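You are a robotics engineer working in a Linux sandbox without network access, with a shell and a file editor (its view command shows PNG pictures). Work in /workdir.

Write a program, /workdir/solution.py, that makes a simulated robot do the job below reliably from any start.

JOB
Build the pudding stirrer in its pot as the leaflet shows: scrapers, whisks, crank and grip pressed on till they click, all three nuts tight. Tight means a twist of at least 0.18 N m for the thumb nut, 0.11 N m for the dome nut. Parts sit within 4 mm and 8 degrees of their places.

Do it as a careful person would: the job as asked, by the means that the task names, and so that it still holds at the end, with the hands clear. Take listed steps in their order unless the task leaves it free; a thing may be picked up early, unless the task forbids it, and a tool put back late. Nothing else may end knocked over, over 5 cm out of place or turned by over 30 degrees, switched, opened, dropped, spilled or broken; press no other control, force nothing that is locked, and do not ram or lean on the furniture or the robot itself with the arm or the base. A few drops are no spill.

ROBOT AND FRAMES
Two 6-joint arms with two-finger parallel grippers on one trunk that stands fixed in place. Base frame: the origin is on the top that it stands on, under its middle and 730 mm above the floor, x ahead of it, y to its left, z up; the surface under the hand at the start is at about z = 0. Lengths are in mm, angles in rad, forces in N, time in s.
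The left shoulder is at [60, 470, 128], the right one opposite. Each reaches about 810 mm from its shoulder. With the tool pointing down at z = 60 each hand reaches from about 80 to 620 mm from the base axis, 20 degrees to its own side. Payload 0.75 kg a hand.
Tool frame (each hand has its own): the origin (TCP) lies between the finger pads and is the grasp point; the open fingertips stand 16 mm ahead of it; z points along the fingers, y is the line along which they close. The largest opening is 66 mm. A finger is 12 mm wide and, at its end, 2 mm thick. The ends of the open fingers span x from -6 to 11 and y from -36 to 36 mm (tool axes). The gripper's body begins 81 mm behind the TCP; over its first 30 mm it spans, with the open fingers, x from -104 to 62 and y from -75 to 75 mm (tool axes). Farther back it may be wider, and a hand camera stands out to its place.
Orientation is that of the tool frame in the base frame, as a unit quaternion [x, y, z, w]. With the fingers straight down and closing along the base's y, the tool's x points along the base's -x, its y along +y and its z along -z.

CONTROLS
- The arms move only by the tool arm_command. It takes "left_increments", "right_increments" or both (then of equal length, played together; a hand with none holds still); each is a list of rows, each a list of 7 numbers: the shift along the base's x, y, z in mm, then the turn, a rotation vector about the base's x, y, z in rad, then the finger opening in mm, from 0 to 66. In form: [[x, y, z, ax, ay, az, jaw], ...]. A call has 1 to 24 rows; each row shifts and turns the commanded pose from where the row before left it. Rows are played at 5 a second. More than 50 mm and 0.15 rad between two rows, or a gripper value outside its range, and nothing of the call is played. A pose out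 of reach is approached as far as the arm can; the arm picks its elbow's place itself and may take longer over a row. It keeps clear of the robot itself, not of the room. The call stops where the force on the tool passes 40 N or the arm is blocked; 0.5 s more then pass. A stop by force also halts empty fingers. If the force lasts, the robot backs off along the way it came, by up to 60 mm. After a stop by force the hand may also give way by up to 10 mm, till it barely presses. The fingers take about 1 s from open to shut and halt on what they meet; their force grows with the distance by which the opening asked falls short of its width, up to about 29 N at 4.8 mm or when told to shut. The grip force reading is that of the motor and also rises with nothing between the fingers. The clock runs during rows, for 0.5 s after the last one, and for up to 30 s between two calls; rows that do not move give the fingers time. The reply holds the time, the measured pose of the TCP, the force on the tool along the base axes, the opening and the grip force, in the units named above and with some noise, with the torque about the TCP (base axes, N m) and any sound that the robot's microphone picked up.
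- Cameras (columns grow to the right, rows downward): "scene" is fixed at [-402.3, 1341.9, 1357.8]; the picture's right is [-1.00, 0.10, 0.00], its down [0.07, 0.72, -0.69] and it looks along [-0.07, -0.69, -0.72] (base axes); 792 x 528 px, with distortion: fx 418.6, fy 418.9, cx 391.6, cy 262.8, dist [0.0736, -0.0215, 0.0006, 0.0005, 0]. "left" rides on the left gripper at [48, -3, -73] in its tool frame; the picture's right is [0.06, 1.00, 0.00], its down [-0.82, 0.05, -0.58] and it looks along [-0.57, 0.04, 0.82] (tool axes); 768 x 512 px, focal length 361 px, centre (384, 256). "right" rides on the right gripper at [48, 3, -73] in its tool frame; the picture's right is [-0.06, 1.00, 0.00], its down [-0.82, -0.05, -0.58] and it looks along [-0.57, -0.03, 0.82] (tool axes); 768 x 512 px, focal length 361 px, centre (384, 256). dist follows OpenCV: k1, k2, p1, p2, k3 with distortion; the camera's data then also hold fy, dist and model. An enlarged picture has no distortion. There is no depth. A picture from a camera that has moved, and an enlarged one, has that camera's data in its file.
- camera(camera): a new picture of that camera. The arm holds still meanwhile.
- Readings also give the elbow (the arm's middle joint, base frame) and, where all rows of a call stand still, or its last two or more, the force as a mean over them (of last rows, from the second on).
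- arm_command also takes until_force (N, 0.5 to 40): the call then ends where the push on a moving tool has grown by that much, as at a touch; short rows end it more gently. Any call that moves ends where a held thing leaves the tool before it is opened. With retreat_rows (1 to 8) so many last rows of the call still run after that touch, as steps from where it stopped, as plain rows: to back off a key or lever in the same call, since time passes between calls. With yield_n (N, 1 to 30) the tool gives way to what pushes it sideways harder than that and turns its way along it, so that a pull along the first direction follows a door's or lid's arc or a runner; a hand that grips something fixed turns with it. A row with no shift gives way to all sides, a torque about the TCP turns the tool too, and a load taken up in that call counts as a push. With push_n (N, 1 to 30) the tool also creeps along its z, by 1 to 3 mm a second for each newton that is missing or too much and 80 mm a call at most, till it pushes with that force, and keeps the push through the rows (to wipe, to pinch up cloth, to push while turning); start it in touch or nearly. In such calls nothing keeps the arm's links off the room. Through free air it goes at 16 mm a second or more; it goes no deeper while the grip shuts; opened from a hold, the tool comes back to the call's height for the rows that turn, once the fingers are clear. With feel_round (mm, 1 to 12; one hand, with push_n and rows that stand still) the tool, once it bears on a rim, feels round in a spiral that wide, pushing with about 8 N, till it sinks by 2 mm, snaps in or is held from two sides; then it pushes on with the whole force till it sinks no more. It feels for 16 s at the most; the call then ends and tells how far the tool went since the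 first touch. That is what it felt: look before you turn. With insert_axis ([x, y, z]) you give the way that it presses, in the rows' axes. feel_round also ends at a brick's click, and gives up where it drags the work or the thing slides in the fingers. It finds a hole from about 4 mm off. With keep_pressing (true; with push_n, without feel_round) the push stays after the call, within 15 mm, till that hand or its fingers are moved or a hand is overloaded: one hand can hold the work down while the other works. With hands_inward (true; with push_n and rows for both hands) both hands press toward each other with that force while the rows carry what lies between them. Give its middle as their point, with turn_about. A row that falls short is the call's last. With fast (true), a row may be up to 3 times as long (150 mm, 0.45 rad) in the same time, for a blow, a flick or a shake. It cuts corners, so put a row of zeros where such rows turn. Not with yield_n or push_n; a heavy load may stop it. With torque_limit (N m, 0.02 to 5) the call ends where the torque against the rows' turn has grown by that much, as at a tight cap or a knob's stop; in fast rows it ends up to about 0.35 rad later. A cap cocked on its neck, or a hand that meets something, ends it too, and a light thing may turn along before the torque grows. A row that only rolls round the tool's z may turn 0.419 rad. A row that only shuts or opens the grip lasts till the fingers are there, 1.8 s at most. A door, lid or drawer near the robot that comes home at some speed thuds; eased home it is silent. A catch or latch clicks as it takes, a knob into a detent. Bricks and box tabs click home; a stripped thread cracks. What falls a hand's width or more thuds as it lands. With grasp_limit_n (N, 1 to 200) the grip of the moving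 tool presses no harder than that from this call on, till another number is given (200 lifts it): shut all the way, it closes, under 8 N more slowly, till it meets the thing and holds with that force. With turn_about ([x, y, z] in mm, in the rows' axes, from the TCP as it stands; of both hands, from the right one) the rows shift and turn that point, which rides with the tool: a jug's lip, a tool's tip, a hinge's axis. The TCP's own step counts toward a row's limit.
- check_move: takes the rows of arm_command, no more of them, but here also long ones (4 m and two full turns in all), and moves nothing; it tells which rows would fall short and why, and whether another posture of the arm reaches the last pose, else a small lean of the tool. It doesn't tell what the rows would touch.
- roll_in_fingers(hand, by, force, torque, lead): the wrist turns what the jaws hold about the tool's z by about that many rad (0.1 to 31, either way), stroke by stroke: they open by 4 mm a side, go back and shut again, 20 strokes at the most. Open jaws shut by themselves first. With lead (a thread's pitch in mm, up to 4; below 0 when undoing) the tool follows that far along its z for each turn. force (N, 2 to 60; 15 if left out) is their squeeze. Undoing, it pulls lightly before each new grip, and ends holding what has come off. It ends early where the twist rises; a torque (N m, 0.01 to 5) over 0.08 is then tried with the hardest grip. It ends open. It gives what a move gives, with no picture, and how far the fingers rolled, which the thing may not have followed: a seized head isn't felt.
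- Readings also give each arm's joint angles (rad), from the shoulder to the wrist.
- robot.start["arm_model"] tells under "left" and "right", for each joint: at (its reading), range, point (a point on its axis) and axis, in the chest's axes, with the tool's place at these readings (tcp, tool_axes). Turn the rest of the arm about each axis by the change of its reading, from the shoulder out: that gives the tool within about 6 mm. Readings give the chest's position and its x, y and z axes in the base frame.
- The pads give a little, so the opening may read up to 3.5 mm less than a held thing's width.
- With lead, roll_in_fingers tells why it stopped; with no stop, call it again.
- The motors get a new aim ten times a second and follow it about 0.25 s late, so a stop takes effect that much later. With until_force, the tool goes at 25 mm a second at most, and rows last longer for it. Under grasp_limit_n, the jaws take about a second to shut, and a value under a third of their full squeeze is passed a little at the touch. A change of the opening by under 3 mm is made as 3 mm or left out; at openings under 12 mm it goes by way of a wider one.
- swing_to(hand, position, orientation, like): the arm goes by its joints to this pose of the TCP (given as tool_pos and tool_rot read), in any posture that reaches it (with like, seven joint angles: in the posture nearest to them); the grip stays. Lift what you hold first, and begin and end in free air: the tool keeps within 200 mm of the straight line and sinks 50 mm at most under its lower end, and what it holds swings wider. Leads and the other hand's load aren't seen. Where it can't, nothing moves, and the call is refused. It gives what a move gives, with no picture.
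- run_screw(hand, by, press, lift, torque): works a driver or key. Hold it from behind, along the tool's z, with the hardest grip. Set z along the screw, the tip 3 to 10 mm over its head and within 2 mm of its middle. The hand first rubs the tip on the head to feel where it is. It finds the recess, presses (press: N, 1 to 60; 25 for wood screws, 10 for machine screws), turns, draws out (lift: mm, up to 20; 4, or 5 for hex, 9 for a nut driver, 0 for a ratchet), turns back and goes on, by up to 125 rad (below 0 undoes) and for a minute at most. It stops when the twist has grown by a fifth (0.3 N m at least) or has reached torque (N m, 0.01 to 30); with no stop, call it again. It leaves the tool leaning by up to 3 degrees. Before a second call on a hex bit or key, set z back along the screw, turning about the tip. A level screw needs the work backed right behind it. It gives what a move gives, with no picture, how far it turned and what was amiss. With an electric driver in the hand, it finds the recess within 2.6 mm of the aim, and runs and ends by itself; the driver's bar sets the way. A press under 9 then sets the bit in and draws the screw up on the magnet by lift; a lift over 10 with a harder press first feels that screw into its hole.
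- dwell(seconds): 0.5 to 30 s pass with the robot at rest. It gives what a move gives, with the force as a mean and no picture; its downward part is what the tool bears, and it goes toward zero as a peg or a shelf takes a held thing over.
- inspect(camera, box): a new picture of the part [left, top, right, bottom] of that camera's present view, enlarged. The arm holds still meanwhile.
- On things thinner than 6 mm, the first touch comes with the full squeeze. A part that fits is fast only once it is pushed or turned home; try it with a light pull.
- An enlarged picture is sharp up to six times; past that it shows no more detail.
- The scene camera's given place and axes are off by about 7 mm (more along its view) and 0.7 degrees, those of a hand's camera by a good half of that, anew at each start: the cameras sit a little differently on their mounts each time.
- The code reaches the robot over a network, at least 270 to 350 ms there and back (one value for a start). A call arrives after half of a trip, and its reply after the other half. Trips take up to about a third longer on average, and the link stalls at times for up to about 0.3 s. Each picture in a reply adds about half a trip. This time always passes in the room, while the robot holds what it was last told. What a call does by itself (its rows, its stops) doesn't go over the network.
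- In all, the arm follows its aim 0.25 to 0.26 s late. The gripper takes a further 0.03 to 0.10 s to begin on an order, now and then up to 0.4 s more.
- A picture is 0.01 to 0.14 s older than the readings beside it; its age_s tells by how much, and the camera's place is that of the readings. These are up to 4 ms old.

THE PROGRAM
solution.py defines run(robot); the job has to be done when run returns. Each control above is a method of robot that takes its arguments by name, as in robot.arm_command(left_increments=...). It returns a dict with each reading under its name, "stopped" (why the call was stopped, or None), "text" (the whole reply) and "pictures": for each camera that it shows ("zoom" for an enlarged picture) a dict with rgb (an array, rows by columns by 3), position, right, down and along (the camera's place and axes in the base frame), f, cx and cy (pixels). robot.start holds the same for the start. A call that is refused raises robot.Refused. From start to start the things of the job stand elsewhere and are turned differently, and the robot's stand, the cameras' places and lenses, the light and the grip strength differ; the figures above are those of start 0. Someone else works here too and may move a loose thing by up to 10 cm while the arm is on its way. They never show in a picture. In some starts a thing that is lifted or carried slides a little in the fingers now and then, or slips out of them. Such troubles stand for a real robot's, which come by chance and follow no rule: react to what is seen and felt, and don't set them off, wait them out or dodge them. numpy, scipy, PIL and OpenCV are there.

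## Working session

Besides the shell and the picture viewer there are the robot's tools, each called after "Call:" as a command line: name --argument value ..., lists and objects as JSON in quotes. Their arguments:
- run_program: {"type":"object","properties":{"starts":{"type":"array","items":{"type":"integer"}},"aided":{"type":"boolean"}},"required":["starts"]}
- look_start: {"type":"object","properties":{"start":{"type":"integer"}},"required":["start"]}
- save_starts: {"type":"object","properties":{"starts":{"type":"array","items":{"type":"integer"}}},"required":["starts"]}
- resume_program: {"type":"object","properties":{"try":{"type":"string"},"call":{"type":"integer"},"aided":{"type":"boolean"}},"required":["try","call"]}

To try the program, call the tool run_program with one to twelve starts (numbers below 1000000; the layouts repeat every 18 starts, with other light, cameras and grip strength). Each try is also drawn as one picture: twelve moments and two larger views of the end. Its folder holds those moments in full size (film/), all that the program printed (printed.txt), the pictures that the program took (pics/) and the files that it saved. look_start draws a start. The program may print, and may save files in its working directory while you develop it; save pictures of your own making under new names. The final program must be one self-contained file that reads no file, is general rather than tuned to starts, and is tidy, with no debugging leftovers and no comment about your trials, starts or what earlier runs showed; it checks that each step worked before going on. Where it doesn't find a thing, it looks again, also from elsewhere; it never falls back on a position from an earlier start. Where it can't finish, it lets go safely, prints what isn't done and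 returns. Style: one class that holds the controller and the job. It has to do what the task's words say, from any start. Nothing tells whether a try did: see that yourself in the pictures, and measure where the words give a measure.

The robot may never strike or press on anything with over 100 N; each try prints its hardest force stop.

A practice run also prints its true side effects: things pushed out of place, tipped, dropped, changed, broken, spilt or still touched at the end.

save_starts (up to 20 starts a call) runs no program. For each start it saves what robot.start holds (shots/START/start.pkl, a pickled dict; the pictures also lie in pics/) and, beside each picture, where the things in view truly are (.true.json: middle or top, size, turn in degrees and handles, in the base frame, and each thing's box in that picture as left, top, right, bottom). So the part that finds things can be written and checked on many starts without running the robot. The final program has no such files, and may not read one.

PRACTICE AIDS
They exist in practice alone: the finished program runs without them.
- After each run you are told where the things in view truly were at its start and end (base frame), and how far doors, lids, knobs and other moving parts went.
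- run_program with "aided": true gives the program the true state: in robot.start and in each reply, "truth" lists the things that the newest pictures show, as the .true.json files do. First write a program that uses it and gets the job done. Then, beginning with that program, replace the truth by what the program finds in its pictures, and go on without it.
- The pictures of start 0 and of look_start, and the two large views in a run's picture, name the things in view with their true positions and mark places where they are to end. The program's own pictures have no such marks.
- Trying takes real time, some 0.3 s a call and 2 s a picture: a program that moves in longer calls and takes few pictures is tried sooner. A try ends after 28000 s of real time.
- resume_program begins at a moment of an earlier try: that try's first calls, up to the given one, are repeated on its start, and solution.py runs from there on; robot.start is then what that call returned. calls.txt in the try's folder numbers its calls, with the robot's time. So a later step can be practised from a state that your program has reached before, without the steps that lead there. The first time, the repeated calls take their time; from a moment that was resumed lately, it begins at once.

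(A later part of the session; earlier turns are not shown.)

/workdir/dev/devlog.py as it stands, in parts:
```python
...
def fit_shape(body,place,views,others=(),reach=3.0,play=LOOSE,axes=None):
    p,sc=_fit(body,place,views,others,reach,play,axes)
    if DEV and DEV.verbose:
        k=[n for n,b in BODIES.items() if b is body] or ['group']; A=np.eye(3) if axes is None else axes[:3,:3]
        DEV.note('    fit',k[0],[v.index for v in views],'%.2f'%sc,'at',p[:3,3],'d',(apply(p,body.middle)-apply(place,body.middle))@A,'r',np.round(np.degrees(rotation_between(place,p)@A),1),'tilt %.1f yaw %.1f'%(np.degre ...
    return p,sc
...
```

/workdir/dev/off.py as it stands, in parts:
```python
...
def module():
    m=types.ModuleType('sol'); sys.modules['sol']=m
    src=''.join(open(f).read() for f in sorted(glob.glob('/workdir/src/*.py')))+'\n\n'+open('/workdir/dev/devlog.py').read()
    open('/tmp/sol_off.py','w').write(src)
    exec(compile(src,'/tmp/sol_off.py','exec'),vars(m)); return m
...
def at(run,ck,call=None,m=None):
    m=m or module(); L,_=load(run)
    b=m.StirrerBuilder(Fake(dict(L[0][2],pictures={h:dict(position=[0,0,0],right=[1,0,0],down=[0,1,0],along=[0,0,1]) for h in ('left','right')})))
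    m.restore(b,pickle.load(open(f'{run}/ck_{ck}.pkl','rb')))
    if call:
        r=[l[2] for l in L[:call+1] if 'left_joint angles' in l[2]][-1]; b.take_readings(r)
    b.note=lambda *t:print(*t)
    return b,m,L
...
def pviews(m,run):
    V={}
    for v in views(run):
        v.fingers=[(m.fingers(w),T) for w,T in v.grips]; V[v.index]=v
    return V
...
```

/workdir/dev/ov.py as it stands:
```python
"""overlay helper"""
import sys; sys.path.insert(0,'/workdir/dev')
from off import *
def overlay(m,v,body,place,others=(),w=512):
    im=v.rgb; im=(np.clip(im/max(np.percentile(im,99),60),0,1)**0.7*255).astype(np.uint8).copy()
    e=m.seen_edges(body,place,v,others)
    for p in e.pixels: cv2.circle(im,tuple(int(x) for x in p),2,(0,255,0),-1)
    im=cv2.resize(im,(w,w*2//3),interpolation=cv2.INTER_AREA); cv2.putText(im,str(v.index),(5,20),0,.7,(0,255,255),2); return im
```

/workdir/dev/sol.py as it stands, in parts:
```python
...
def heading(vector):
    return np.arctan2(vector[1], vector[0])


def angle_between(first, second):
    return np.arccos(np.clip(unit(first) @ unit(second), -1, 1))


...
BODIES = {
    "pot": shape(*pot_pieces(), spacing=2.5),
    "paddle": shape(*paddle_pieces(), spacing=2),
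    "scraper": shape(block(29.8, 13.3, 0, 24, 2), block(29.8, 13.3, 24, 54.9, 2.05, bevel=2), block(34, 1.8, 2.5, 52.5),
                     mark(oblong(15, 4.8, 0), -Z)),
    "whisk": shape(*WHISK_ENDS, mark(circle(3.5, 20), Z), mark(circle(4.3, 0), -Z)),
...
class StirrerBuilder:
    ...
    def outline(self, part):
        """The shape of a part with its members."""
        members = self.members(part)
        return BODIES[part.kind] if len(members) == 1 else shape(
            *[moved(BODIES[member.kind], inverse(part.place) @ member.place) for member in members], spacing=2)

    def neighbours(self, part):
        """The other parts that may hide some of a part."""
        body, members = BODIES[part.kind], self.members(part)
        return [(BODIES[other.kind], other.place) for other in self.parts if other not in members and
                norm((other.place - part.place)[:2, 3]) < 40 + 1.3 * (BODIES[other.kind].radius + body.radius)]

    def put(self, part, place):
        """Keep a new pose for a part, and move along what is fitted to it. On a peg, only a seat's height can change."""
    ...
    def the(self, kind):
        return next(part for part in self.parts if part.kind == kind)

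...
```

```bash
cd /workdir && cat src/25_parts.py src/30_fitting.py; cat /tmp/b.py
```

```text
# ---------------------------------------------------------------- the parts, each in its own frame
# The origin lies under the middle of the part's hole or axis, and z is up as it is fitted.

RIM, STUD, TANG, PIN, CRANK_PIN, KNOB, HUB = 80.0, 103.5, 60.0, 46.0, 59.0, 47.5, 13.3
ENDS = (1, -1)
CLICKING, PEGGED = ("scraper", "whisk", "crank", "grip"), ("scraper", "whisk", "thumb nut", "dome nut", "grip")
YAWS, PITCHES = np.arange(24) * np.pi / 12, (0, 0.2, -0.2, 0.45, -0.45)


def peg(radius, low, high, at=(0, 0), chamfer=1.0):
    return lathe((radius, low), (radius, high - chamfer), (radius - chamfer, high), at=at)


def segment(radius, chord, height):
    angles = np.linspace(np.arcsin(chord / radius), np.pi - np.arcsin(chord / radius), 13)
    return np.c_[radius * np.cos(angles), radius * np.sin(angles), np.full(13, height)]


def pot_pieces():
    yield from (mark(circle(radius, height), Z) for radius, height in ((81.5, RIM), (84.6, RIM), (85.5, 78.7)))
    for first, second in zip(circle(1, 0, count=24), np.roll(circle(1, 0, count=24), -1, 0)):
        stave = np.array([82.5 * first, 84.5 * first, 84.5 * second, 82.5 * second])
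        yield solid(stave, stave + 79.5 * Z, drawn=False)
    for end in ENDS:
        yield block(40, 39.5, 75.5, RIM, at=(102 * end, 0))
        yield block(13.4, 47, 68.5, 79.8, 3, (128.7 * end, 0), 2.9)
        yield peg(3, RIM, 103, (STUD * end, 0))


def paddle_pieces():
    yield from (block(153.4, 14, 0, 5), block(14, 153.4, 0, 5), peg(4.9, 70.5, 110.3, chamfer=0.6), peg(4, 110, 122.3))
    yield lathe((7.95, 5), (7.95, 66.5), (7.2, 69), (5.5, 70.5))
    for end in ENDS:
        yield block(14, 3.8, 5, 27, at=(TANG * end, 0))
        yield peg(2.95, 5, 23.5, (0, PIN * end))


WHISK_ENDS = (lathe((8, 0), (8.45, 0.5), (8.45, 20)), peg(7.5, 48, 62, chamfer=2))
BODIES = {
    "pot": shape(*pot_pieces(), spacing=2.5),
    "paddle": shape(*paddle_pieces(), spacing=2),
    "scraper": shape(block(29.8, 13.3, 0, 24, 2), block(29.8, 13.3, 24, 54.9, 2.05, bevel=2), block(34, 1.8, 2.5, 52.5),
                     mark(oblong(15, 4.8, 0), -Z)),
    "whisk": shape(*WHISK_ENDS, mark(circle(3.5, 20), Z), mark(circle(4.3, 0), -Z)),
    "bridge": shape(block(240, 32, 0, 12, 6), mark(circle(11.1, 12), Z),
                    *[mark(circle(4.3, 12, (STUD * end, 0)), Z) for end in ENDS], spacing=2),
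    "bush": shape(lathe((8.65, 0), (9.85, 1.2), (9.85, 11)), lathe((16, 11), (16, 20.6), (15.6, 21)),
                  mark(circle(5.55, 21), Z), mark(circle(5.55, 1), -Z)),
    "thumb nut": shape(lathe((13.3, 0), (13.3, 13.9)), mark(circle(3.3, 13.9), Z), mark(circle(3.3, 0), -Z)),
    "lid": shape(solid(segment(86.3, 18, 5.5), segment(86.3, 18, 7.4)), solid(segment(79, 19, 0), segment(79, 19, 5.5)),
                 lathe((8.3, 7.4), (8.3, 11.2), at=(0, KNOB)), peg(11, 11.2, 23.5, (0, KNOB), 2.1), spacing=2),
    "crank": shape(lathe((12, 0), (12, HUB)), mark(circle(5.4, HUB), Z), block(63, 16, 0, 7.8, 6.5, (36.5, 0), 0.8),
                   peg(4, 7.8, 33.9, (CRANK_PIN, 0), 1.2)),
    "dome nut": shape(lathe((12.8, 0), (12.8, 13), (11, 17), (7.5, 18.9), (3.5, 19.8), (0.3, 20)),
                      mark(circle(5.3, 0), -Z), mark(circle(4.3, 1), -Z)),
    "grip": shape(lathe((11, 0), (11, 27.2)), lathe((11, 27.2), (13.5, 33.5), (12, 40.8), (5.9, 43.8)),
                  mark(circle(5.3, 0), -Z)),
    "narrow board": shape(block(260, 310, 0, 10, 12), spacing=3),
    "wide board": shape(block(280, 310, 0, 10, 12), spacing=3),
}
BOARDS = ("narrow board", "wide board")


BULKS = dict(BODIES, whisk=shape(*WHISK_ENDS, lathe((8.5, 17), (15, 26), (17.4, 35), (15, 44), (8.5, 52))))
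TABLE, LEAFLET = shape(block(2000, 3000, -50, 0), spacing=100), shape(block(440, 330, 0, 30), spacing=5)
WALL_BEHIND_LEAFLET = shape(block(200, 3000, 0, 1000, at=(168, 0)), spacing=100)
ARM_FOOT = shape(lathe((100, 0), (100, 25)), lathe((65, 0), (65, 150)), spacing=5)
TRUNK = shape(lathe((52, 0), (52, 110), at=(20, 5)), lathe((25, 0), (25, 330), at=(-15, 5)), spacing=5)
POT_ROOM = shape(lathe((86, 0), (86, RIM)), block(272, 48, 66, 103), spacing=5)
POT_SHADOW = shape(lathe((86, 0), (86, RIM)), block(272, 48, 0, 103), spacing=5)

# width: between the pads, held from above. top, side, bottom: the height on the part that the pads' middle takes
# when the fingers come from there. clear: how far over its seat it is carried. entry: how far over its seat it meets
# its peg or rim. symmetry: 0 for a round part.
KINDS = {name: SimpleNamespace(width=width, top=top, side=side, bottom=bottom, clear=clear, entry=entry, symmetry=symmetry)
         for name, width, top, side, bottom, clear, entry, symmetry in (
             ("pot", None, None, None, None, None, None, 2),
             ("paddle", 10, 85, None, None, 105, 79, 2),
             ("scraper", 13, 40, 13, 8, 78, 22, 2),
             ("whisk", 15, 57.5, 9, 8, 78, 18.5, 0),
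             ("bridge", 32, 6.5, None, None, 66, 47, 2),
             ("bush", 32, 16.8, 16, 3.5, 62, 46, 0),
             ("thumb nut", 27, 7.5, 7, 6, 35, 11, 0),
             ("lid", 22, 16, None, None, 62, 12, 1),
             ("crank", 24, 7.5, None, None, 45, 25, 1),
             ("dome nut", 26, 7.5, 7, 4, 35, 12, 0),
             ("grip", 27, 33, 9, 6, 48, 26, 0))}

# count: how many there are. tilts: in degrees, at which it can lie. floors: the heights at which it may be found.
# tint: what its red, green and blue are weighed by, so that it comes out at about 1 against its surroundings.
PLAIN, GREY, BLACK, WHITE = (0, 0, 0), (-0.8, 0, 1.3), (-0.7, -1.3, 1.3), (-0.8, 0, 1.5)
RED, BRASS, BEECH = (1.2, -1.2, 0), (0, 1.6, -1.6), (0, 7.6, -5.9)
LOOKS = {name: SimpleNamespace(count=count, tilts=tilts, floors=floors, tint=np.float32(tint))
         for name, count, tilts, floors, tint in (
             ("narrow board", 1, [0], [0], PLAIN),
             ("wide board", 1, [0], [0], PLAIN),
             ("pot", 1, [0], [0], PLAIN),
             ("paddle", 1, [0], [0, 10], GREY),
             ("bridge", 1, [0], [0, 10, 18], PLAIN),
             ("lid", 2, [0], [0, 10], PLAIN),
             ("crank", 1, [0], [0, 10], GREY),
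             ("scraper", 2, [0, 90, 180], [0, 10], RED),
             ("thumb nut", 2, [0, 90], [0, 10], BRASS),
             ("bush", 1, [0, 90, 180], [0, 10], WHITE),
             ("dome nut", 1, [0, 90, 180], [0, 10], BLACK),
             ("whisk", 2, [0, 90, 108], [0, 10], BLACK),
             ("grip", 1, [0, 86], [0, 10], BEECH))}


def holds(kind, way, pitch=0.0, height=None):
    """Tool poses on a part, in its frame, with the fingers coming from its top, side or bottom."""
    sizes = KINDS[kind]
    if getattr(sizes, way) is None:
        return []
    pad = (0, KNOB * (kind == "lid"), height or getattr(sizes, way))
    if kind in ("scraper", "bridge", "crank"):
        yaws = YAWS[::6] if way == "side" else YAWS[::12]
    else:
        yaws = YAWS
    leans = {"top": [0], "side": [np.pi / 2, -np.pi / 2], "bottom": [np.pi]}[way]
    on_tool = PAD * (0, 0, 1) if way == "top" and kind.endswith("nut") else PAD
    return [tool_pose(pad, yaw, lean + pitch) @ pose(-on_tool) for yaw in yaws for lean in leans]


def turned(kind, seats):
    """Seats, each in all the turns that look alike for this kind of part."""
    count = KINDS[kind].symmetry or 16
    return [seat @ turn(2 * np.pi * k / count * Z) for seat in seats for k in range(count)]


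def squeezed(kind, hold):
    """A part's pose on the tool once the pads have turned it square to them and drawn it to their middle."""
    if kind in ("scraper", "bridge"):
        face = max(hold[:3, :2].T, key=lambda axis: abs(axis[1]))
        hold = about(PAD, swing(face, np.sign(face[1]) * Y)) @ hold
    else:
        hold = about(PAD, swing(hold[:3, 2], hold[:3, 2] * (1, 0, 1))) @ hold
    return shift(y=-apply(hold, (0, KNOB * (kind == "lid"), 0))[1]) @ hold


def span_between(kind, hold, depth=18.0):
    """How wide a part is between the pads, down to some depth, given its pose on the tool."""
    points = apply(hold, BULKS[kind].points)
    near = (np.abs(points - (PAD[0], 0, depth - 16)) < (9, OPEN / 2, 16)).all(1)
    return 2 * np.abs(points[near, 1]).max() if near.any() else 0.0


# ---------------------------------------------------------------- the gripper, in the tool's frame

PAD, TIP, PAD_GIVE = np.array([4.5, 0.0, 11.0]), np.array([5.5, 0.0, 16.0]), 1.3
NUT_DEPTH = 19.5
FINGER = ((-72, -20, 20, 7.5, 28), (-50, -28.5, 29.5, 6.9, 28), (-20, -16, 19, 3.8, 21), (0, -7, 13, 1.7, 10.5),
          (16, 0, 10, 0, 2))


@lru_cache(maxsize=None)
def fingers(opening):
    """The two fingers and their rail."""
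    pair = [solid(*[oblong(x1 - x0, y1 - y0, z, at=((x0 + x1) / 2, end * (opening + y0 + y1) / 2))
                    for z, x0, x1, y0, y1 in FINGER]) for end in ENDS]
    return shape(*pair, block(42, 152, -102, -72))


HOUSING = shape(block(70, 152, -103, -90), block(42, 20, -93, -71, at=(41, 0)), block(80, 66, -235, -100, at=(-5, 0)),
                solid(oblong(76, 56, -137, at=(-75, 0)), oblong(76, 56, -112, at=(-75, 0)), oblong(14, 56, -92, at=(-99, 0))),
                spacing=3)
ROLLING_HAND = shape(lathe((56, -72), (56, -50), (22, 16)), lathe((84, -103), (84, -71)), lathe((118, -137), (118, -92)),
                     lathe((58, -235), (58, -137)), spacing=4)
ARM_LINK = shape(block(70, 80, -30, FOREARM), spacing=8)


# ---------------------------------------------------------------- fitting shapes to pictures

# How far a pose may be off: three shifts, then three turns.
LOOSE, STANDING = (20, 20, 20, 0.5, 0.5, 0.5), (10, 10, 1.5, 0.015, 0.015, 0.2)
UNMOVED, THREADED = (1, 1, 1, 0.02, 0.02, 0.02), (2, 2, 1, 0.005, 0.005, 0.001)
HELD, STILL = (2.5, 1.2, 1.5, 0.02, 0.12, 0.06), (0.1, 0.1, 0.1, 0.002, 0.002, 0.002)
RESTING = (10, 10, 4, 0.2, 0.2, 0.2)
LIKELY, SURE = 0.38, 0.55


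def prepared(view):
    """The picture as smoothed log brightness, and the edge strength that stands out from its grain."""
    if not hasattr(view, "tones"):
        view.tones = cv2.GaussianBlur(np.log(view.rgb.astype(np.float32) + 20), (0, 0), 1.0)
        view.grain = max(3.0 * np.median(norm(np.diff(view.tones[::4], axis=1))), 0.02)
    return view.tones


def sample(image, pixels):
    pixels = pixels.astype(np.float32)
    return cv2.remap(image, pixels[..., 0], pixels[..., 1], cv2.INTER_LINEAR, borderMode=cv2.BORDER_REPLICATE)


def seen_edges(body, place, view, others=(), most=350):
    """The edge points of a placed body that a picture shows, with their pixels and normals there."""
    eye = view.pose[:3, 3]
    own_eye = apply(inverse(place), eye)
    facing = np.einsum("nkj,nj->nk", body.normals, own_eye - body.points) > 0
    chosen = np.flatnonzero((facing[:, 0] != facing[:, 1]) | (facing[:, 0] & body.sharp))
    pixels = project(view, apply(place, body.points[chosen]))
    chosen = chosen[((pixels > 3) & (pixels < PICTURE - 4)).all(1)]
    chosen = chosen[::len(chosen) // most + 1]
    for other, there in ((body, place), *others, *view.fingers):
        back = inverse(there)
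        chosen = chosen[~hidden_by(other, apply(back @ place, body.points[chosen]), apply(back, eye))]
    points = apply(place, body.points[chosen])
    pixels = project(view, points)
    along = project(view, points + 0.1 * body.tangents[chosen] @ place[:3, :3].T) - pixels
    scale = view.f / np.maximum(apply(inverse(view.pose), points)[:, 2], 1.0)
    return SimpleNamespace(points=points, pixels=pixels, normals=unit(along)[:, ::-1] * (1, -1), scale=scale,
                           weights=body.lengths[chosen] * norm(along) / (0.1 * scale), chosen=chosen)


def edge_candidates(view, edges, span):
    """Offsets and strengths of the picture's edges across each edge point."""
    steps = np.arange(-span, span + 1.0)
    across = edges.pixels[:, None] + steps[:, None] * edges.normals[:, None]
    aside = edges.normals[:, None, ::-1] * (2.0, -2.0)
    profile = sum(sample(prepared(view), across + side * aside) for side in (-1, 0, 1)) / 3
    slope = norm(profile[:, 2:] - profile[:, :-2]) / 2
    before, here, after = slope[:, :-2], slope[:, 1:-1], slope[:, 2:]
    peak = (here > before) & (here >= after)
    offsets = steps[2:-2] + peak * 0.5 * (after - before) / np.maximum(2 * here - before - after, 1e-9)
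    return offsets, peak * here ** 2 / (here ** 2 + view.grain ** 2)


def fit_shape(body, place, views, others=(), reach=3.0, play=LOOSE, axes=None):
    """Refine a pose on the pictures' edges; returns it with the share of edges that agree.

    play is how far the pose is expected to be off, along and about the given axes. Each
    picture may also slide a little, for what the calibration leaves over.
    """
    axes = np.eye(3) if axes is None else axes[:3, :3]
    stiffness = np.r_[1 / np.array(play, float) ** 2, np.full(2 * len(views), 1 / 0.25 ** 2)]
    total, score = np.zeros(len(stiffness)), 0.0
    for width in [reach / 1.8 ** k for k in range(9) if reach / 1.8 ** k > 0.3] + [0.22, 0.18]:
        middle, blocks = apply(place, body.middle), []
        for k, view in enumerate(views):
            edges = seen_edges(body, place, view, others)
            if len(edges.points) < 5:
                continue
            sight = edges.points - view.pose[:3, 3]
            normal = unit(np.cross(sight, edges.normals[:, ::-1] * (1, -1) @ view.pose[:3, :2].T))
            normal *= np.sign((normal * (edges.normals @ view.pose[:3, :2].T)).sum(1))[:, None]
            per_mm = ((project(view, edges.points + 0.1 * normal) - edges.pixels) * edges.normals).sum(1) / 0.1
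            spread = np.maximum(width, 0.9 / per_mm)
            offsets, strengths = edge_candidates(view, edges, int(np.median(per_mm * (2.5 * spread + 0.6))) + 3)
            rows = np.zeros((len(normal), len(total)))
            rows[:, :6] = np.c_[normal @ axes, np.cross(edges.points - middle, normal) @ axes]
            rows[:, 6 + 2 * k:8 + 2 * k] = edges.normals
            blocks.append((rows, offsets / per_mm[:, None], strengths, spread, edges.weights / edges.weights.sum()))
        if not blocks:
            return place, 0.0
        total_before, step = np.r_[total[:6], np.zeros(len(total) - 6)], np.r_[np.zeros(6), total[6:]]
        for _ in range(4):
            system, pull, scores = np.diag(stiffness), -stiffness * total_before, []
            for rows, offsets, strengths, spread, weights in blocks:
                likely = strengths * np.exp(-0.5 * ((offsets - (rows @ step)[:, None]) / spread[:, None]) ** 2)
                best = likely.argmax(1)[:, None]
                likely, offset = (np.take_along_axis(values, best, 1)[:, 0] for values in (likely, offsets))
                weight = 40 * weights * likely / (likely + 0.25) / spread ** 2
                system, pull = system + rows.T @ (rows * weight[:, None]), pull + rows.T @ (weight * offset)
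                scores.append(weights @ likely)
            step, score = np.linalg.solve(system, pull), np.sum(scores) / len(views)
        total = total_before + step
        place = pose(axes @ step[:3]) @ about(middle, turn(axes @ step[3:6])) @ place
    return place, score


import sys; sys.path.insert(0,'/workdir/dev')
from ov import *
import time
m=module(); ims=[]; np.set_printoptions(precision=1,suppress=True)
for run,ck,kind,idx in (('runs/042_start8','s5','paddle',(178,179,180)),('runs/042_start15','s14','crank',(304,305,306))):
    b,_,L=at(run,ck,m=m); V=pviews(m,run); p=b.the(kind); b.put(p,p.place); body=b.outline(p); others=b.neighbours(p); vs=[V[i] for i in idx]
    t=time.time(); place,sc=m.fit_standing(kind,body,p.place,vs,others); print(sc,place[:3,3],np.degrees(m.heading(place[:3,0])),time.time()-t)
    ims+=[overlay(m,v,body,place,others) for v in vs]
for run,ck,kind,idx,guess in (('runs/042_start7','s8','thumb nut',(222,223,224),m.shift(209.04,41.2,12.26)@m.turn(np.pi/2*m.X)),('runs/042_start12','s3','scraper',(113,114,115),m.shift(125,72,0)@m.turn(1.1*m.Z)),('runs/042_start12','s3','scraper',(119,120,121),m.shift(229.95,3.14,3.87)@m.turn(1.47*m.Z)@m.turn(np.pi/2*m.X)),('runs/042_start13','s4','whisk',(112,113,114),None)):
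    b,_,L=at(run,ck,m=m); V=pviews(m,run); q=max([q for q in b.parts if q.kind==kind and not q.base],key=lambda q:q.place[1,3]); vs=[V[i] for i in idx]
    if guess is not None: q.place=guess
    t=time.time(); place,sc=m.fit_closely(kind,q.place,vs,b.supports,b.neighbours(q)); print(kind,sc,m.apply(place,m.BODIES[kind].middle),m.colour_score(kind,place,vs),time.time()-t)
    if sc>0.38: ims+=[overlay(m,v,m.BODIES[kind],place,b.neighbours(q)) for v in vs]
montage(ims,3,'pics/m1.png')
```

View /workdir/pics/m1.png

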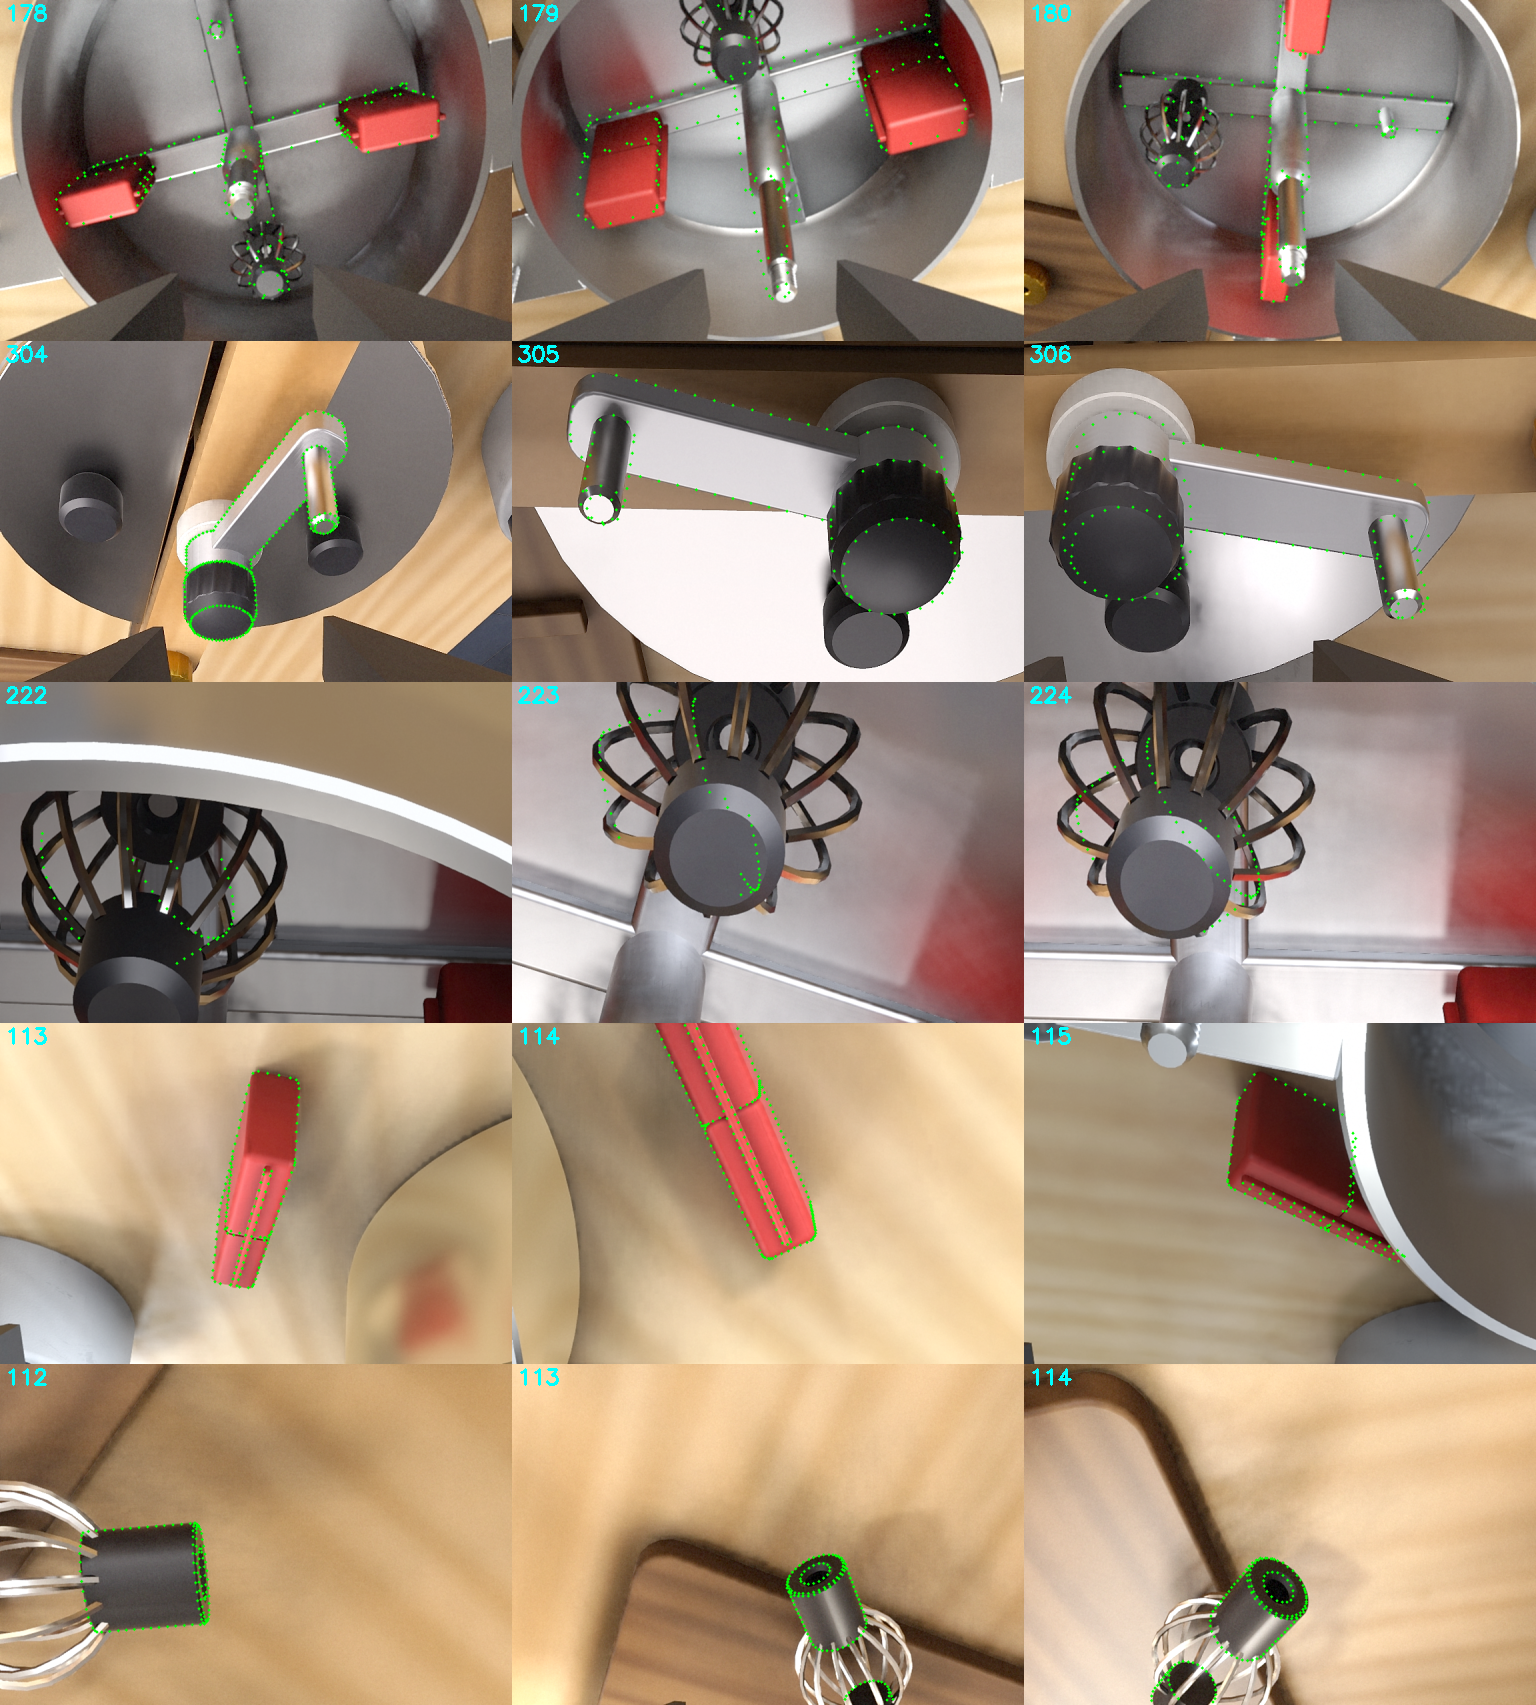

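```bash
cd /workdir && cat dev/ov.py dev/off.py dev/full.py dev/devlog.py dev/sumrun.sh
```

```text
"""overlay helper"""
import sys; sys.path.insert(0,'/workdir/dev')
from off import *
def overlay(m,v,body,place,others=(),w=512):
    im=v.rgb; im=(np.clip(im/max(np.percentile(im,99),60),0,1)**0.7*255).astype(np.uint8).copy()
    e=m.seen_edges(body,place,v,others)
    for p in e.pixels: cv2.circle(im,tuple(int(x) for x in p),2,(0,255,0),-1)
    im=cv2.resize(im,(w,w*2//3),interpolation=cv2.INTER_AREA); cv2.putText(im,str(v.index),(5,20),0,.7,(0,255,255),2); return im
"""offline helper: builds a controller at a moment of a run without a robot"""
import sys,pickle,os,types
sys.path.insert(0,'/workdir/dev')
from tools import *
def module():
    m=types.ModuleType('sol'); sys.modules['sol']=m
    src=''.join(open(f).read() for f in sorted(glob.glob('/workdir/src/*.py')))+'\n\n'+open('/workdir/dev/devlog.py').read()
    open('/tmp/sol_off.py','w').write(src)
    exec(compile(src,'/tmp/sol_off.py','exec'),vars(m)); return m
class Fake:
    class Refused(Exception): pass
    def __init__(s,start): s.start=start
def at(run,ck,call=None,m=None):
    m=m or module(); L,_=load(run)
    b=m.StirrerBuilder(Fake(dict(L[0][2],pictures={h:dict(position=[0,0,0],right=[1,0,0],down=[0,1,0],along=[0,0,1]) for h in ('left','right')})))
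    m.restore(b,pickle.load(open(f'{run}/ck_{ck}.pkl','rb')))
    if call:
        r=[l[2] for l in L[:call+1] if 'left_joint angles' in l[2]][-1]; b.take_readings(r)
    b.note=lambda *t:print(*t)
    return b,m,L
def layout(m,s):
    """uncalibrated controller with the true parts of a saved start"""
    st=pickle.load(open(f'/workdir/shots/{s}/start.pkl','rb')); b=m.StirrerBuilder(Fake(st))
    T=json.load(open(f'/workdir/shots/{s}/pics/000_scene.true.json'))['things']
    b.parts=[m.Part(m.NAMES[t['name']],m.true_guesses(t)[0]) for t in T if t['name'] in m.NAMES]
    b.y0=b.the('paddle').place[1,3]-275
    n=np.array([.866,0,-.5]); a=m.unit(np.cross(n,m.Z)); b.plane=m.pose((637,b.y0,133),np.c_[a,np.cross(n,a),n]); m.true_fixtures(b)
    return b
def pviews(m,run):
    V={}
    for v in views(run):
        v.fingers=[(m.fingers(w),T) for w,T in v.grips]; V[v.index]=v
    return V
import re
def fits(run,kind,n=3):
    """(call, view indices, score, position, tilt, yaw) of logged fits"""
    out={}
    for l in open(run+'/out.txt'):
        g=re.match(r'\[(\d+) \d+s\]\s+fit %s \[([\d, ]+)\] (\S+) at \[([^\]]+)\].* tilt (\S+) yaw (\S+)'%kind,l)
        if g and len(g[2].split(','))==n:
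            k=tuple(map(int,g[2].split(','))); e=(int(g[1]),k,float(g[3]),np.array(g[4].split(),float),float(g[5]),float(g[6]))
            if k not in out or e[2]>out[k][2]: out[k]=e
    return list(out.values())
def run(robot):
    run_steps(start(robot))
import pickle, time, sys, traceback, base64, zlib
import ctypes, os
    for _n in ('scipy_openblas_set_num_threads64_','scipy_openblas_set_num_threads','openblas_set_num_threads'):
        try: getattr(ctypes.CDLL(_l),_n)(1)
        except (AttributeError,OSError): pass
cv2.setNumThreads(1)
np.set_printoptions(precision=2,suppress=True,linewidth=200)
class Log:
    def __init__(s,robot):
        s._r=robot; s.start=robot.start; s.Refused=robot.Refused; s._f=open('log.pkl','wb'); s.tag=''; s.n=0; s.npic=0; s.T={}; s.truth=None; s._put('start',{},robot.start)
    def _put(s,n,kw,r):
        q={k:v for k,v in r.items() if k!='pictures'}
        q['pictures']={c:{a:b for a,b in p.items() if a!='rgb'} for c,p in r.get('pictures',{}).items()}
        if r.get('truth'): s.truth=r['truth']
        if n!='start': s.npic+=len(q['pictures'])
        pickle.dump((n,kw,q,s.tag),s._f); s._f.flush()
    def __getattr__(s,n):
        def call(**kw):
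            r=getattr(s._r,n)(**kw); s.n+=1; s._put(n,kw,r); return r
        return call
def brief(x):
    if isinstance(x,Part): return x.kind
    if isinstance(x,np.ndarray) and x.shape==(4,4): return 'T'+str(np.round(x[:3,3],1)).replace('  ',' ')
    if isinstance(x,(float,np.floating)): return '%.2f'%x
    if isinstance(x,(str,int,bool,np.bool_)) or x is None: return str(x)
    if isinstance(x,np.ndarray) and x.size<7: return str(x)
    if isinstance(x,tuple) and len(x)<5: return '('+','.join(map(brief,x))+')'
    return '.'
def traced(name,extra=None):
    def f(s,*a,**k):
        t=time.process_time(); r=getattr(StirrerBuilder,name)(s,*a,**k)
        s.note('  '+name,*map(brief,a),'->',brief(r),extra(s,a,r) if extra else '','%.0fs'%(time.process_time()-t) if time.process_time()-t>8 else '')
        return r
    return f
def heard(s): return [l[:75] for l in s.reply['text'].splitlines() if l.startswith(('the','heard','stopped'))]
def relpos(s,a,r): return f"{(s.tool(a[0])@s.arms[a[0]].hold-a[1])[:3,3]} {heard(s)}"
def lean(T): return '%.0f'%np.degrees(angle_between(T[:3,2],-Z))
_fit=fit_shape; DEV=None; _loose=fit_loose; _cand=candidates
def quiet(f):
    def g(*a,**k):
        if not DEV: return f(*a,**k)
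        v=DEV.verbose; DEV.verbose=False
        try: return f(*a,**k)
        finally: DEV.verbose=v
    return g
fit_loose=quiet(_loose);
_closely=quiet(fit_closely)
def fit_closely(kind,place,views,*a):
    p,sc=_closely(kind,place,views,*a); b=BODIES[kind]
    if DEV and DEV.verbose: DEV.note('    close',kind,[v.index for v in views],'%.2f'%sc,'at',p[:3,3],'d',apply(p,b.middle)-apply(place,b.middle),'col %.2f'%colour_score(kind,p,views),'tilt %.1f yaw %.1f'%(np.degrees(angle_between(p[:3,2],Z)),np.degrees(heading(p[:3,0]))))
    return p,sc
pass; candidates=quiet(_cand)
def fit_shape(body,place,views,others=(),reach=3.0,play=LOOSE,axes=None):
    p,sc=_fit(body,place,views,others,reach,play,axes)
    if DEV and DEV.verbose:
        k=[n for n,b in BODIES.items() if b is body] or ['group']; A=np.eye(3) if axes is None else axes[:3,:3]
        DEV.note('    fit',k[0],[v.index for v in views],'%.2f'%sc,'at',p[:3,3],'d',(apply(p,body.middle)-apply(place,body.middle))@A,'r',np.round(np.degrees(rotation_between(place,p)@A),1),'tilt %.1f yaw %.1f'%(np.degrees(angle_between(p[:3,2],Z)),np.degrees(heading(p[:3,0]))))
    return p,sc
class Dev(StirrerBuilder):
    verbose=True
    def __init__(s,robot):
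        global DEV
        s._v=open('views.pkl','wb'); s._out=open('out.txt','w'); DEV=s; s.n0=0
        log=Log(robot)
        if globals().get('BLOB'): log.start=dict(log.start,pictures={h:dict(position=[0,0,0],right=[1,0,0],down=[0,1,0],along=[0,0,1]) for h in HANDS})
        super().__init__(log)
    def photograph(s,hand,box=None):
        v=super().photograph(hand,box); v.index=s.robot.npic-1; v.call=s.robot.n; v.tag=s.robot.tag
        pickle.dump({**{k:x for k,x in vars(v).items() if k not in('rgb','fingers')},'grips':[(round(a.width),f[1]) for a,f in zip(s.arms.values(),v.fingers)],'truth':s.robot.truth},s._v); s._v.flush()
        return v
    def note(s,*text):
        if isinstance(text[0],Exception): text=('TROUBLE',*text,[f.name for f in traceback.extract_tb(text[0].__traceback__) if f.name!='f'][1:])
        print(f"[{s.robot.n+s.n0} {s.reply['clock']:.0f}s]",*text,file=s._out,flush=True)
    choose_grasp=traced('choose_grasp',lambda s,a,r:'lean '+lean(r[1]))
    take_hold=traced('take_hold',lambda s,a,r:f'w {s.arms[a[0]].width} span {span_between(a[1].kind,s.arms[a[0]].hold):.1f}')
    clip_on=traced('clip_on',lambda s,a,r:f'{s.clicked} {relpos(s,(a[0],a[2]),r)}'); settle=traced('settle'); lower=traced('lower',relpos); feel_home=traced('feel_home',relpos)
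    plan_hand_over=traced('plan_hand_over'); set_down=traced('set_down'); fetch=traced('fetch',lambda s,a,r:'lean '+lean(s.arms[r[0]].hold))
    sits_right=traced('sits_right',lambda s,a,r:str((inverse(a[1])@a[0].place)[:3,3])); press_home=traced('press_home'); plan_pot=traced('plan_pot')
    search=traced('search'); pull_tight=traced('pull_tight'); draw_back=traced('draw_back')
    def roll(s,hand,angle,*a,**k):
        r=super().roll(hand,angle,*a,**k)
        if angle>0 and not k.get('fast'): s.note('  roll',hand,'%.2f'%angle,r,'tw %.2f j6 %.2f'%(s.twist(hand),s.arms[hand].joints[5]),s.tool(hand)[:3,3],heard(s))
        return r
    def push(s,hand):
        p=s.tool(hand)[:3,3]; o=s.order; F=[]
        def order(h,rows,**k): r=o(h,rows,**k); F.append((s.arms[h].force.round().tolist(),(s.tool(h)[:3,3]-p).round(1).tolist())); return r
        s.order=order
        try: super().push(hand)
        finally: del s.order; s.note('  push',hand,s.clicked,F)
    def wind(s,hand,wound):
        a=s.arms[hand].axis; T=s.tool(hand); super().wind(hand,wound); s.note('  wind',hand,wound,'drift',(s.tool(hand)-T)[:3,3],(s.tool(hand)-T)[:2,2]*1000,'axis change',(s.arms[hand].axis-a)*1000)
    def true(s,name):
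        return [t for t in s.robot.truth or [] if NAMES.get(t['name'])==name]
    def dump_cal(s):
        for h,a in s.arms.items():
            s.note(h,'off',np.degrees(a.offset),'mount',a.mount[:3,3],np.degrees(rotation_between(a.given_mount,a.mount)),'base',a.base[:3,3],np.degrees(rotation_between(np.eye(4),a.base)))
NAMES={'stirring pot':'pot','stirrer paddle':'paddle','half lid':'lid','wooden bridge':'bridge','shaft bush':'bush','pot scraper':'scraper','whisk cage':'whisk','thumb nut':'thumb nut','stirrer crank':'crank','dome nut':'dome nut','wooden grip':'grip'}
def true_guesses(t):
    k=NAMES[t['name']]; b=BODIES[k]
    return [pose(t['centre'])@turn(np.radians(t['yaw'])*Z)@turn(np.radians(t['tilt']*sg)*X)@pose(-b.middle) for sg in ((1,-1) if 3<t['tilt']<177 else (1,))]
def true_fixtures(b):
    y0,plane=b.y0,b.plane
    b.supports=[(shape(block(2000,3000,-50,0),spacing=100),pose()),(shape(block(260,310,0,10),spacing=3),shift(363,y0+295)),(shape(block(280,310,0,10),spacing=3),shift(363,y0-305))]
    b.fixtures=[(shape(block(440,330,0,30),spacing=5),plane),(WALL_BEHIND_LEAFLET,shift(627))]+[(shape(lathe((100,0),(100,25)),lathe((65,0),(65,150)),spacing=5),shift(*a.base[:2,3])) for a in b.arms.values()]+[(shape(lathe((52,0),(52,110)),lathe((25,0),(25,330),at=(-35,0)),spacing=5),shift(20,5))]
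def state(b):
    ix=lambda p:None if p is None else b.parts.index(p)
    return {'arms':{h:dict(vars(a),held=ix(a.held)) for h,a in b.arms.items()},'parts':[dict(vars(p),base=ix(p.base)) for p in b.parts],
        'extra':{k:v for k,v in vars(b).items() if k not in('arms','parts','robot','_v','_out','reply','fixtures','supports','stands','n0')},
        'boards':[(next(k for k,x in BODIES.items() if x is o),p) for o,p in b.supports[1:]],'leaflet':b.fixtures[0][1],'stands':[p for _,p in b.stands]}
def checkpoint(b,name):
    pickle.dump(state(b),open(f'ck_{name}.pkl','wb')); b.note('CHECKPOINT',name,'call',b.robot.n+b.n0)
def restore(b,st):
    b.parts=[Part(p['kind'],p['place']) for p in st['parts']]; ob=lambda i:None if i is None else b.parts[i]
    for q,p in zip(b.parts,st['parts']): vars(q).update(p,base=ob(p['base']))
    for h,a in st['arms'].items(): vars(b.arms[h]).update(a,held=ob(a['held']))
    vars(b).update(st['extra'])
    if 'leaflet' not in st: return true_fixtures(b)
    b.supports=[(TABLE,pose())]+[(BODIES[k],p) for k,p in st['boards']]; b.stands=[(BULKS['bridge'],p) for p in st['stands']]
    b.fixtures=[(LEAFLET,st['leaflet']),(WALL_BEHIND_LEAFLET,shift(st['leaflet'][0,3])),(TRUNK,pose())]+[(ARM_FOOT,shift(*a.shoulder[:2,3])) for a in b.arms.values()]
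def start(robot,cls=None):
    b=Dev(robot)
    if BLOB: restore(b,pickle.loads(zlib.decompress(base64.b64decode(BLOB)))); b.n0=N0; return b
    plane=b.calibrate(); b.dump_cal(); b.robot.tag='full'; b.verbose=False; t=time.time(); b.survey(plane); b.verbose=True; b.robot.tag=''; b.step=0
    T=[t for t in robot.start.get('truth') or [] if t['name'] in NAMES]
    b.note('SURVEY %.0fs'%(time.time()-t),os.environ.get('OPENBLAS_NUM_THREADS'),[(p.kind,*apply(p.place,BODIES[p.kind].middle).round().astype(int).tolist(),int(np.degrees(angle_between(p.place[:3,2],Z))),int(min([norm((apply(p.place,BODIES[p.kind].middle)-t['centre'])[:2]) for t in T if NAMES[t['name']]==p.kind]+[999]))) for p in b.parts]); return b
def truth_report(b):
    b.robot.camera(camera='scene')
    b.note('TRUTH',[(NAMES[t['name']],*[int(c) for c in t['centre']],int(t['yaw']),t['tilt']) for t in b.robot.truth or [] if t['name'] in NAMES and t['centre'][2]>35 or 'pot' in t['name']])
def run_steps(b,until=99):
    try:
        for k,(name,step) in enumerate(b.steps()):
            if k<b.step or k>until: continue
            checkpoint(b,f's{k}'); t=time.time(); b.note('=== STEP',k,name); step(); b.step=k+1; b.note('done %.0fs real, cpu %.0f'%(time.time()-t,time.process_time()))
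    except Exception: b.note(traceback.format_exc())
    b.draw_back(keep=False)
    truth_report(b)
#!/bin/bash
for r in "$@"; do echo "## $r"; grep -E "TROUBLE|=== STEP|^\[.*done|search|Trouble|Error" $r/out.txt | awk '/=== STEP/{printf "%s%s:%s ", "", $5,$6; s=$1; next} /done .*real/{sub(/\[/,"",$1); sub(/\[/,"",s); printf "(%d) ", $1-s; next} {printf "\n   %s\n", substr($0,1,230)}'; echo; done
```

```bash
cd /workdir && cat > /tmp/c.py <<'E'
import sys; sys.path.insert(0,'/workdir/dev')
from ov import *
m=module(); np.set_printoptions(precision=1,suppress=True)
run='runs/042_start8'
b,_,L=at(run,'s5',m=m); V=pviews(m,run); p=b.the('paddle'); b.put(p,p.place); body=b.outline(p); others=b.neighbours(p); vs=[V[i] for i in (178,179,180)]
print('pot',b.the('pot').place[:3,3],np.degrees(m.angle_between(b.the('pot').place[:3,2],m.Z)),'paddle',p.place[:3,3])
for play in (m.STANDING,m.LOOSE,(10,10,3,.05,.05,.2)):
  for reach in (5,8):
    place,sc=m.fit_shape(body,p.place,vs,others,reach,play); print(play,reach,round(sc,2),place[:3,3],place[:3,2]*57,np.degrees(m.heading(place[:3,0])))
for v in vs:
    place,sc=m.fit_shape(body,p.place,[v],others,5,m.STANDING); print(v.index,v.hand,v.joints,round(sc,2),place[:3,3],place[:3,2]*57,np.degrees(m.heading(place[:3,0])))
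    place,sc=m.fit_shape(m.BODIES['pot'],b.the('pot').place,[v],[],5,m.STANDING); print('   pot',round(sc,2),place[:3,3],place[:3,2]*57,np.degrees(m.heading(place[:3,0])))
E
python3 /tmp/c.py; grep -n -E "\[17[0-9], |\[18[0-9], " runs/042_start8/out.txt | cut -c1-220 | head -20
```

```text
pot [202.9 -10.4   2.3] 0.3239632704394958 paddle [204.  -12.3   6.3]
(10, 10, 1.5, 0.015, 0.015, 0.2) 5 0.37 [203.8 -14.    7. ] [ 0.4 -0.3 57. ] -79.51067668282305
(10, 10, 1.5, 0.015, 0.015, 0.2) 8 0.38 [203.8 -14.    7. ] [ 0.4 -0.3 57. ] -79.51220260316303
(20, 20, 20, 0.5, 0.5, 0.5) 5 0.36 [203.8 -15.   10.1] [ 0.6 -0.8 57. ] -79.63842974235615
(20, 20, 20, 0.5, 0.5, 0.5) 8 0.36 [203.8 -14.9  10.1] [ 0.7 -0.8 57. ] -79.6357684498408
(10, 10, 3, 0.05, 0.05, 0.2) 5 0.34 [203.6 -14.9   9.7] [ 0.6 -0.9 57. ] -79.59073565989664
(10, 10, 3, 0.05, 0.05, 0.2) 8 0.34 [203.8 -14.3   8.2] [ 0.6 -1.1 57. ] -79.32534295900865
178 right [1.2 0.4 1.  0.1 1.7 1.2] 0.43 [204.1 -13.7   6.5] [ 0.4  0.1 57. ] -79.65748181488763
   pot 0.54 [202.9  -9.8   2.3] [ 0.4 -0.1 57. ] -79.10015331299661
179 right [ 1.   0.9  0.3  0.4  2.2 -2. ] 0.49 [201.8 -16.5   6.6] [ 0.3 -0.2 57. ] -79.52918704058844
   pot 0.58 [201.6 -12.8   2.4] [ 0.6 -0.  57. ] -79.14453804361153
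180 right [ 1.1  0.1  1.6  0.2  1.3 -0.9] 0.47 [203.5 -13.3   5.8] [ 0.3 -0.2 57. ] -79.460467451247
   pot 0.62 [202.6 -11.    2.8] [ 0.6  0.1 57. ] -84.76505505316206
142:[482 1076s]     fit whisk [171, 172] 0.58 at [365.37  -9.74 170.59] d [ 0.31  0.1  -0.46] r [0.1 0.8 0.1] tilt 36.0 yaw 22.0
145:[491 1090s]     fit whisk [173, 174] 0.61 at [366.27 -10.2  170.26] d [-0.22  1.25 -1.21] r [0.6 0.  0.2] tilt 36.2 yaw 21.7
158:[523 1152s]     fit group [178, 179, 180] 0.37 at [203.76 -13.99   7.  ] d [-0.08 -1.95  0.71] r [ 0.2  0.2 -0.6] tilt 0.5 yaw -79.5
159:[546 1206s]     fit group [188, 189, 190] 0.17 at [207.2  -16.01   2.84] d [-4.23  4.21 -0.09] r [-0.7  0.1  3.3] tilt 3.2 yaw 4.0
```

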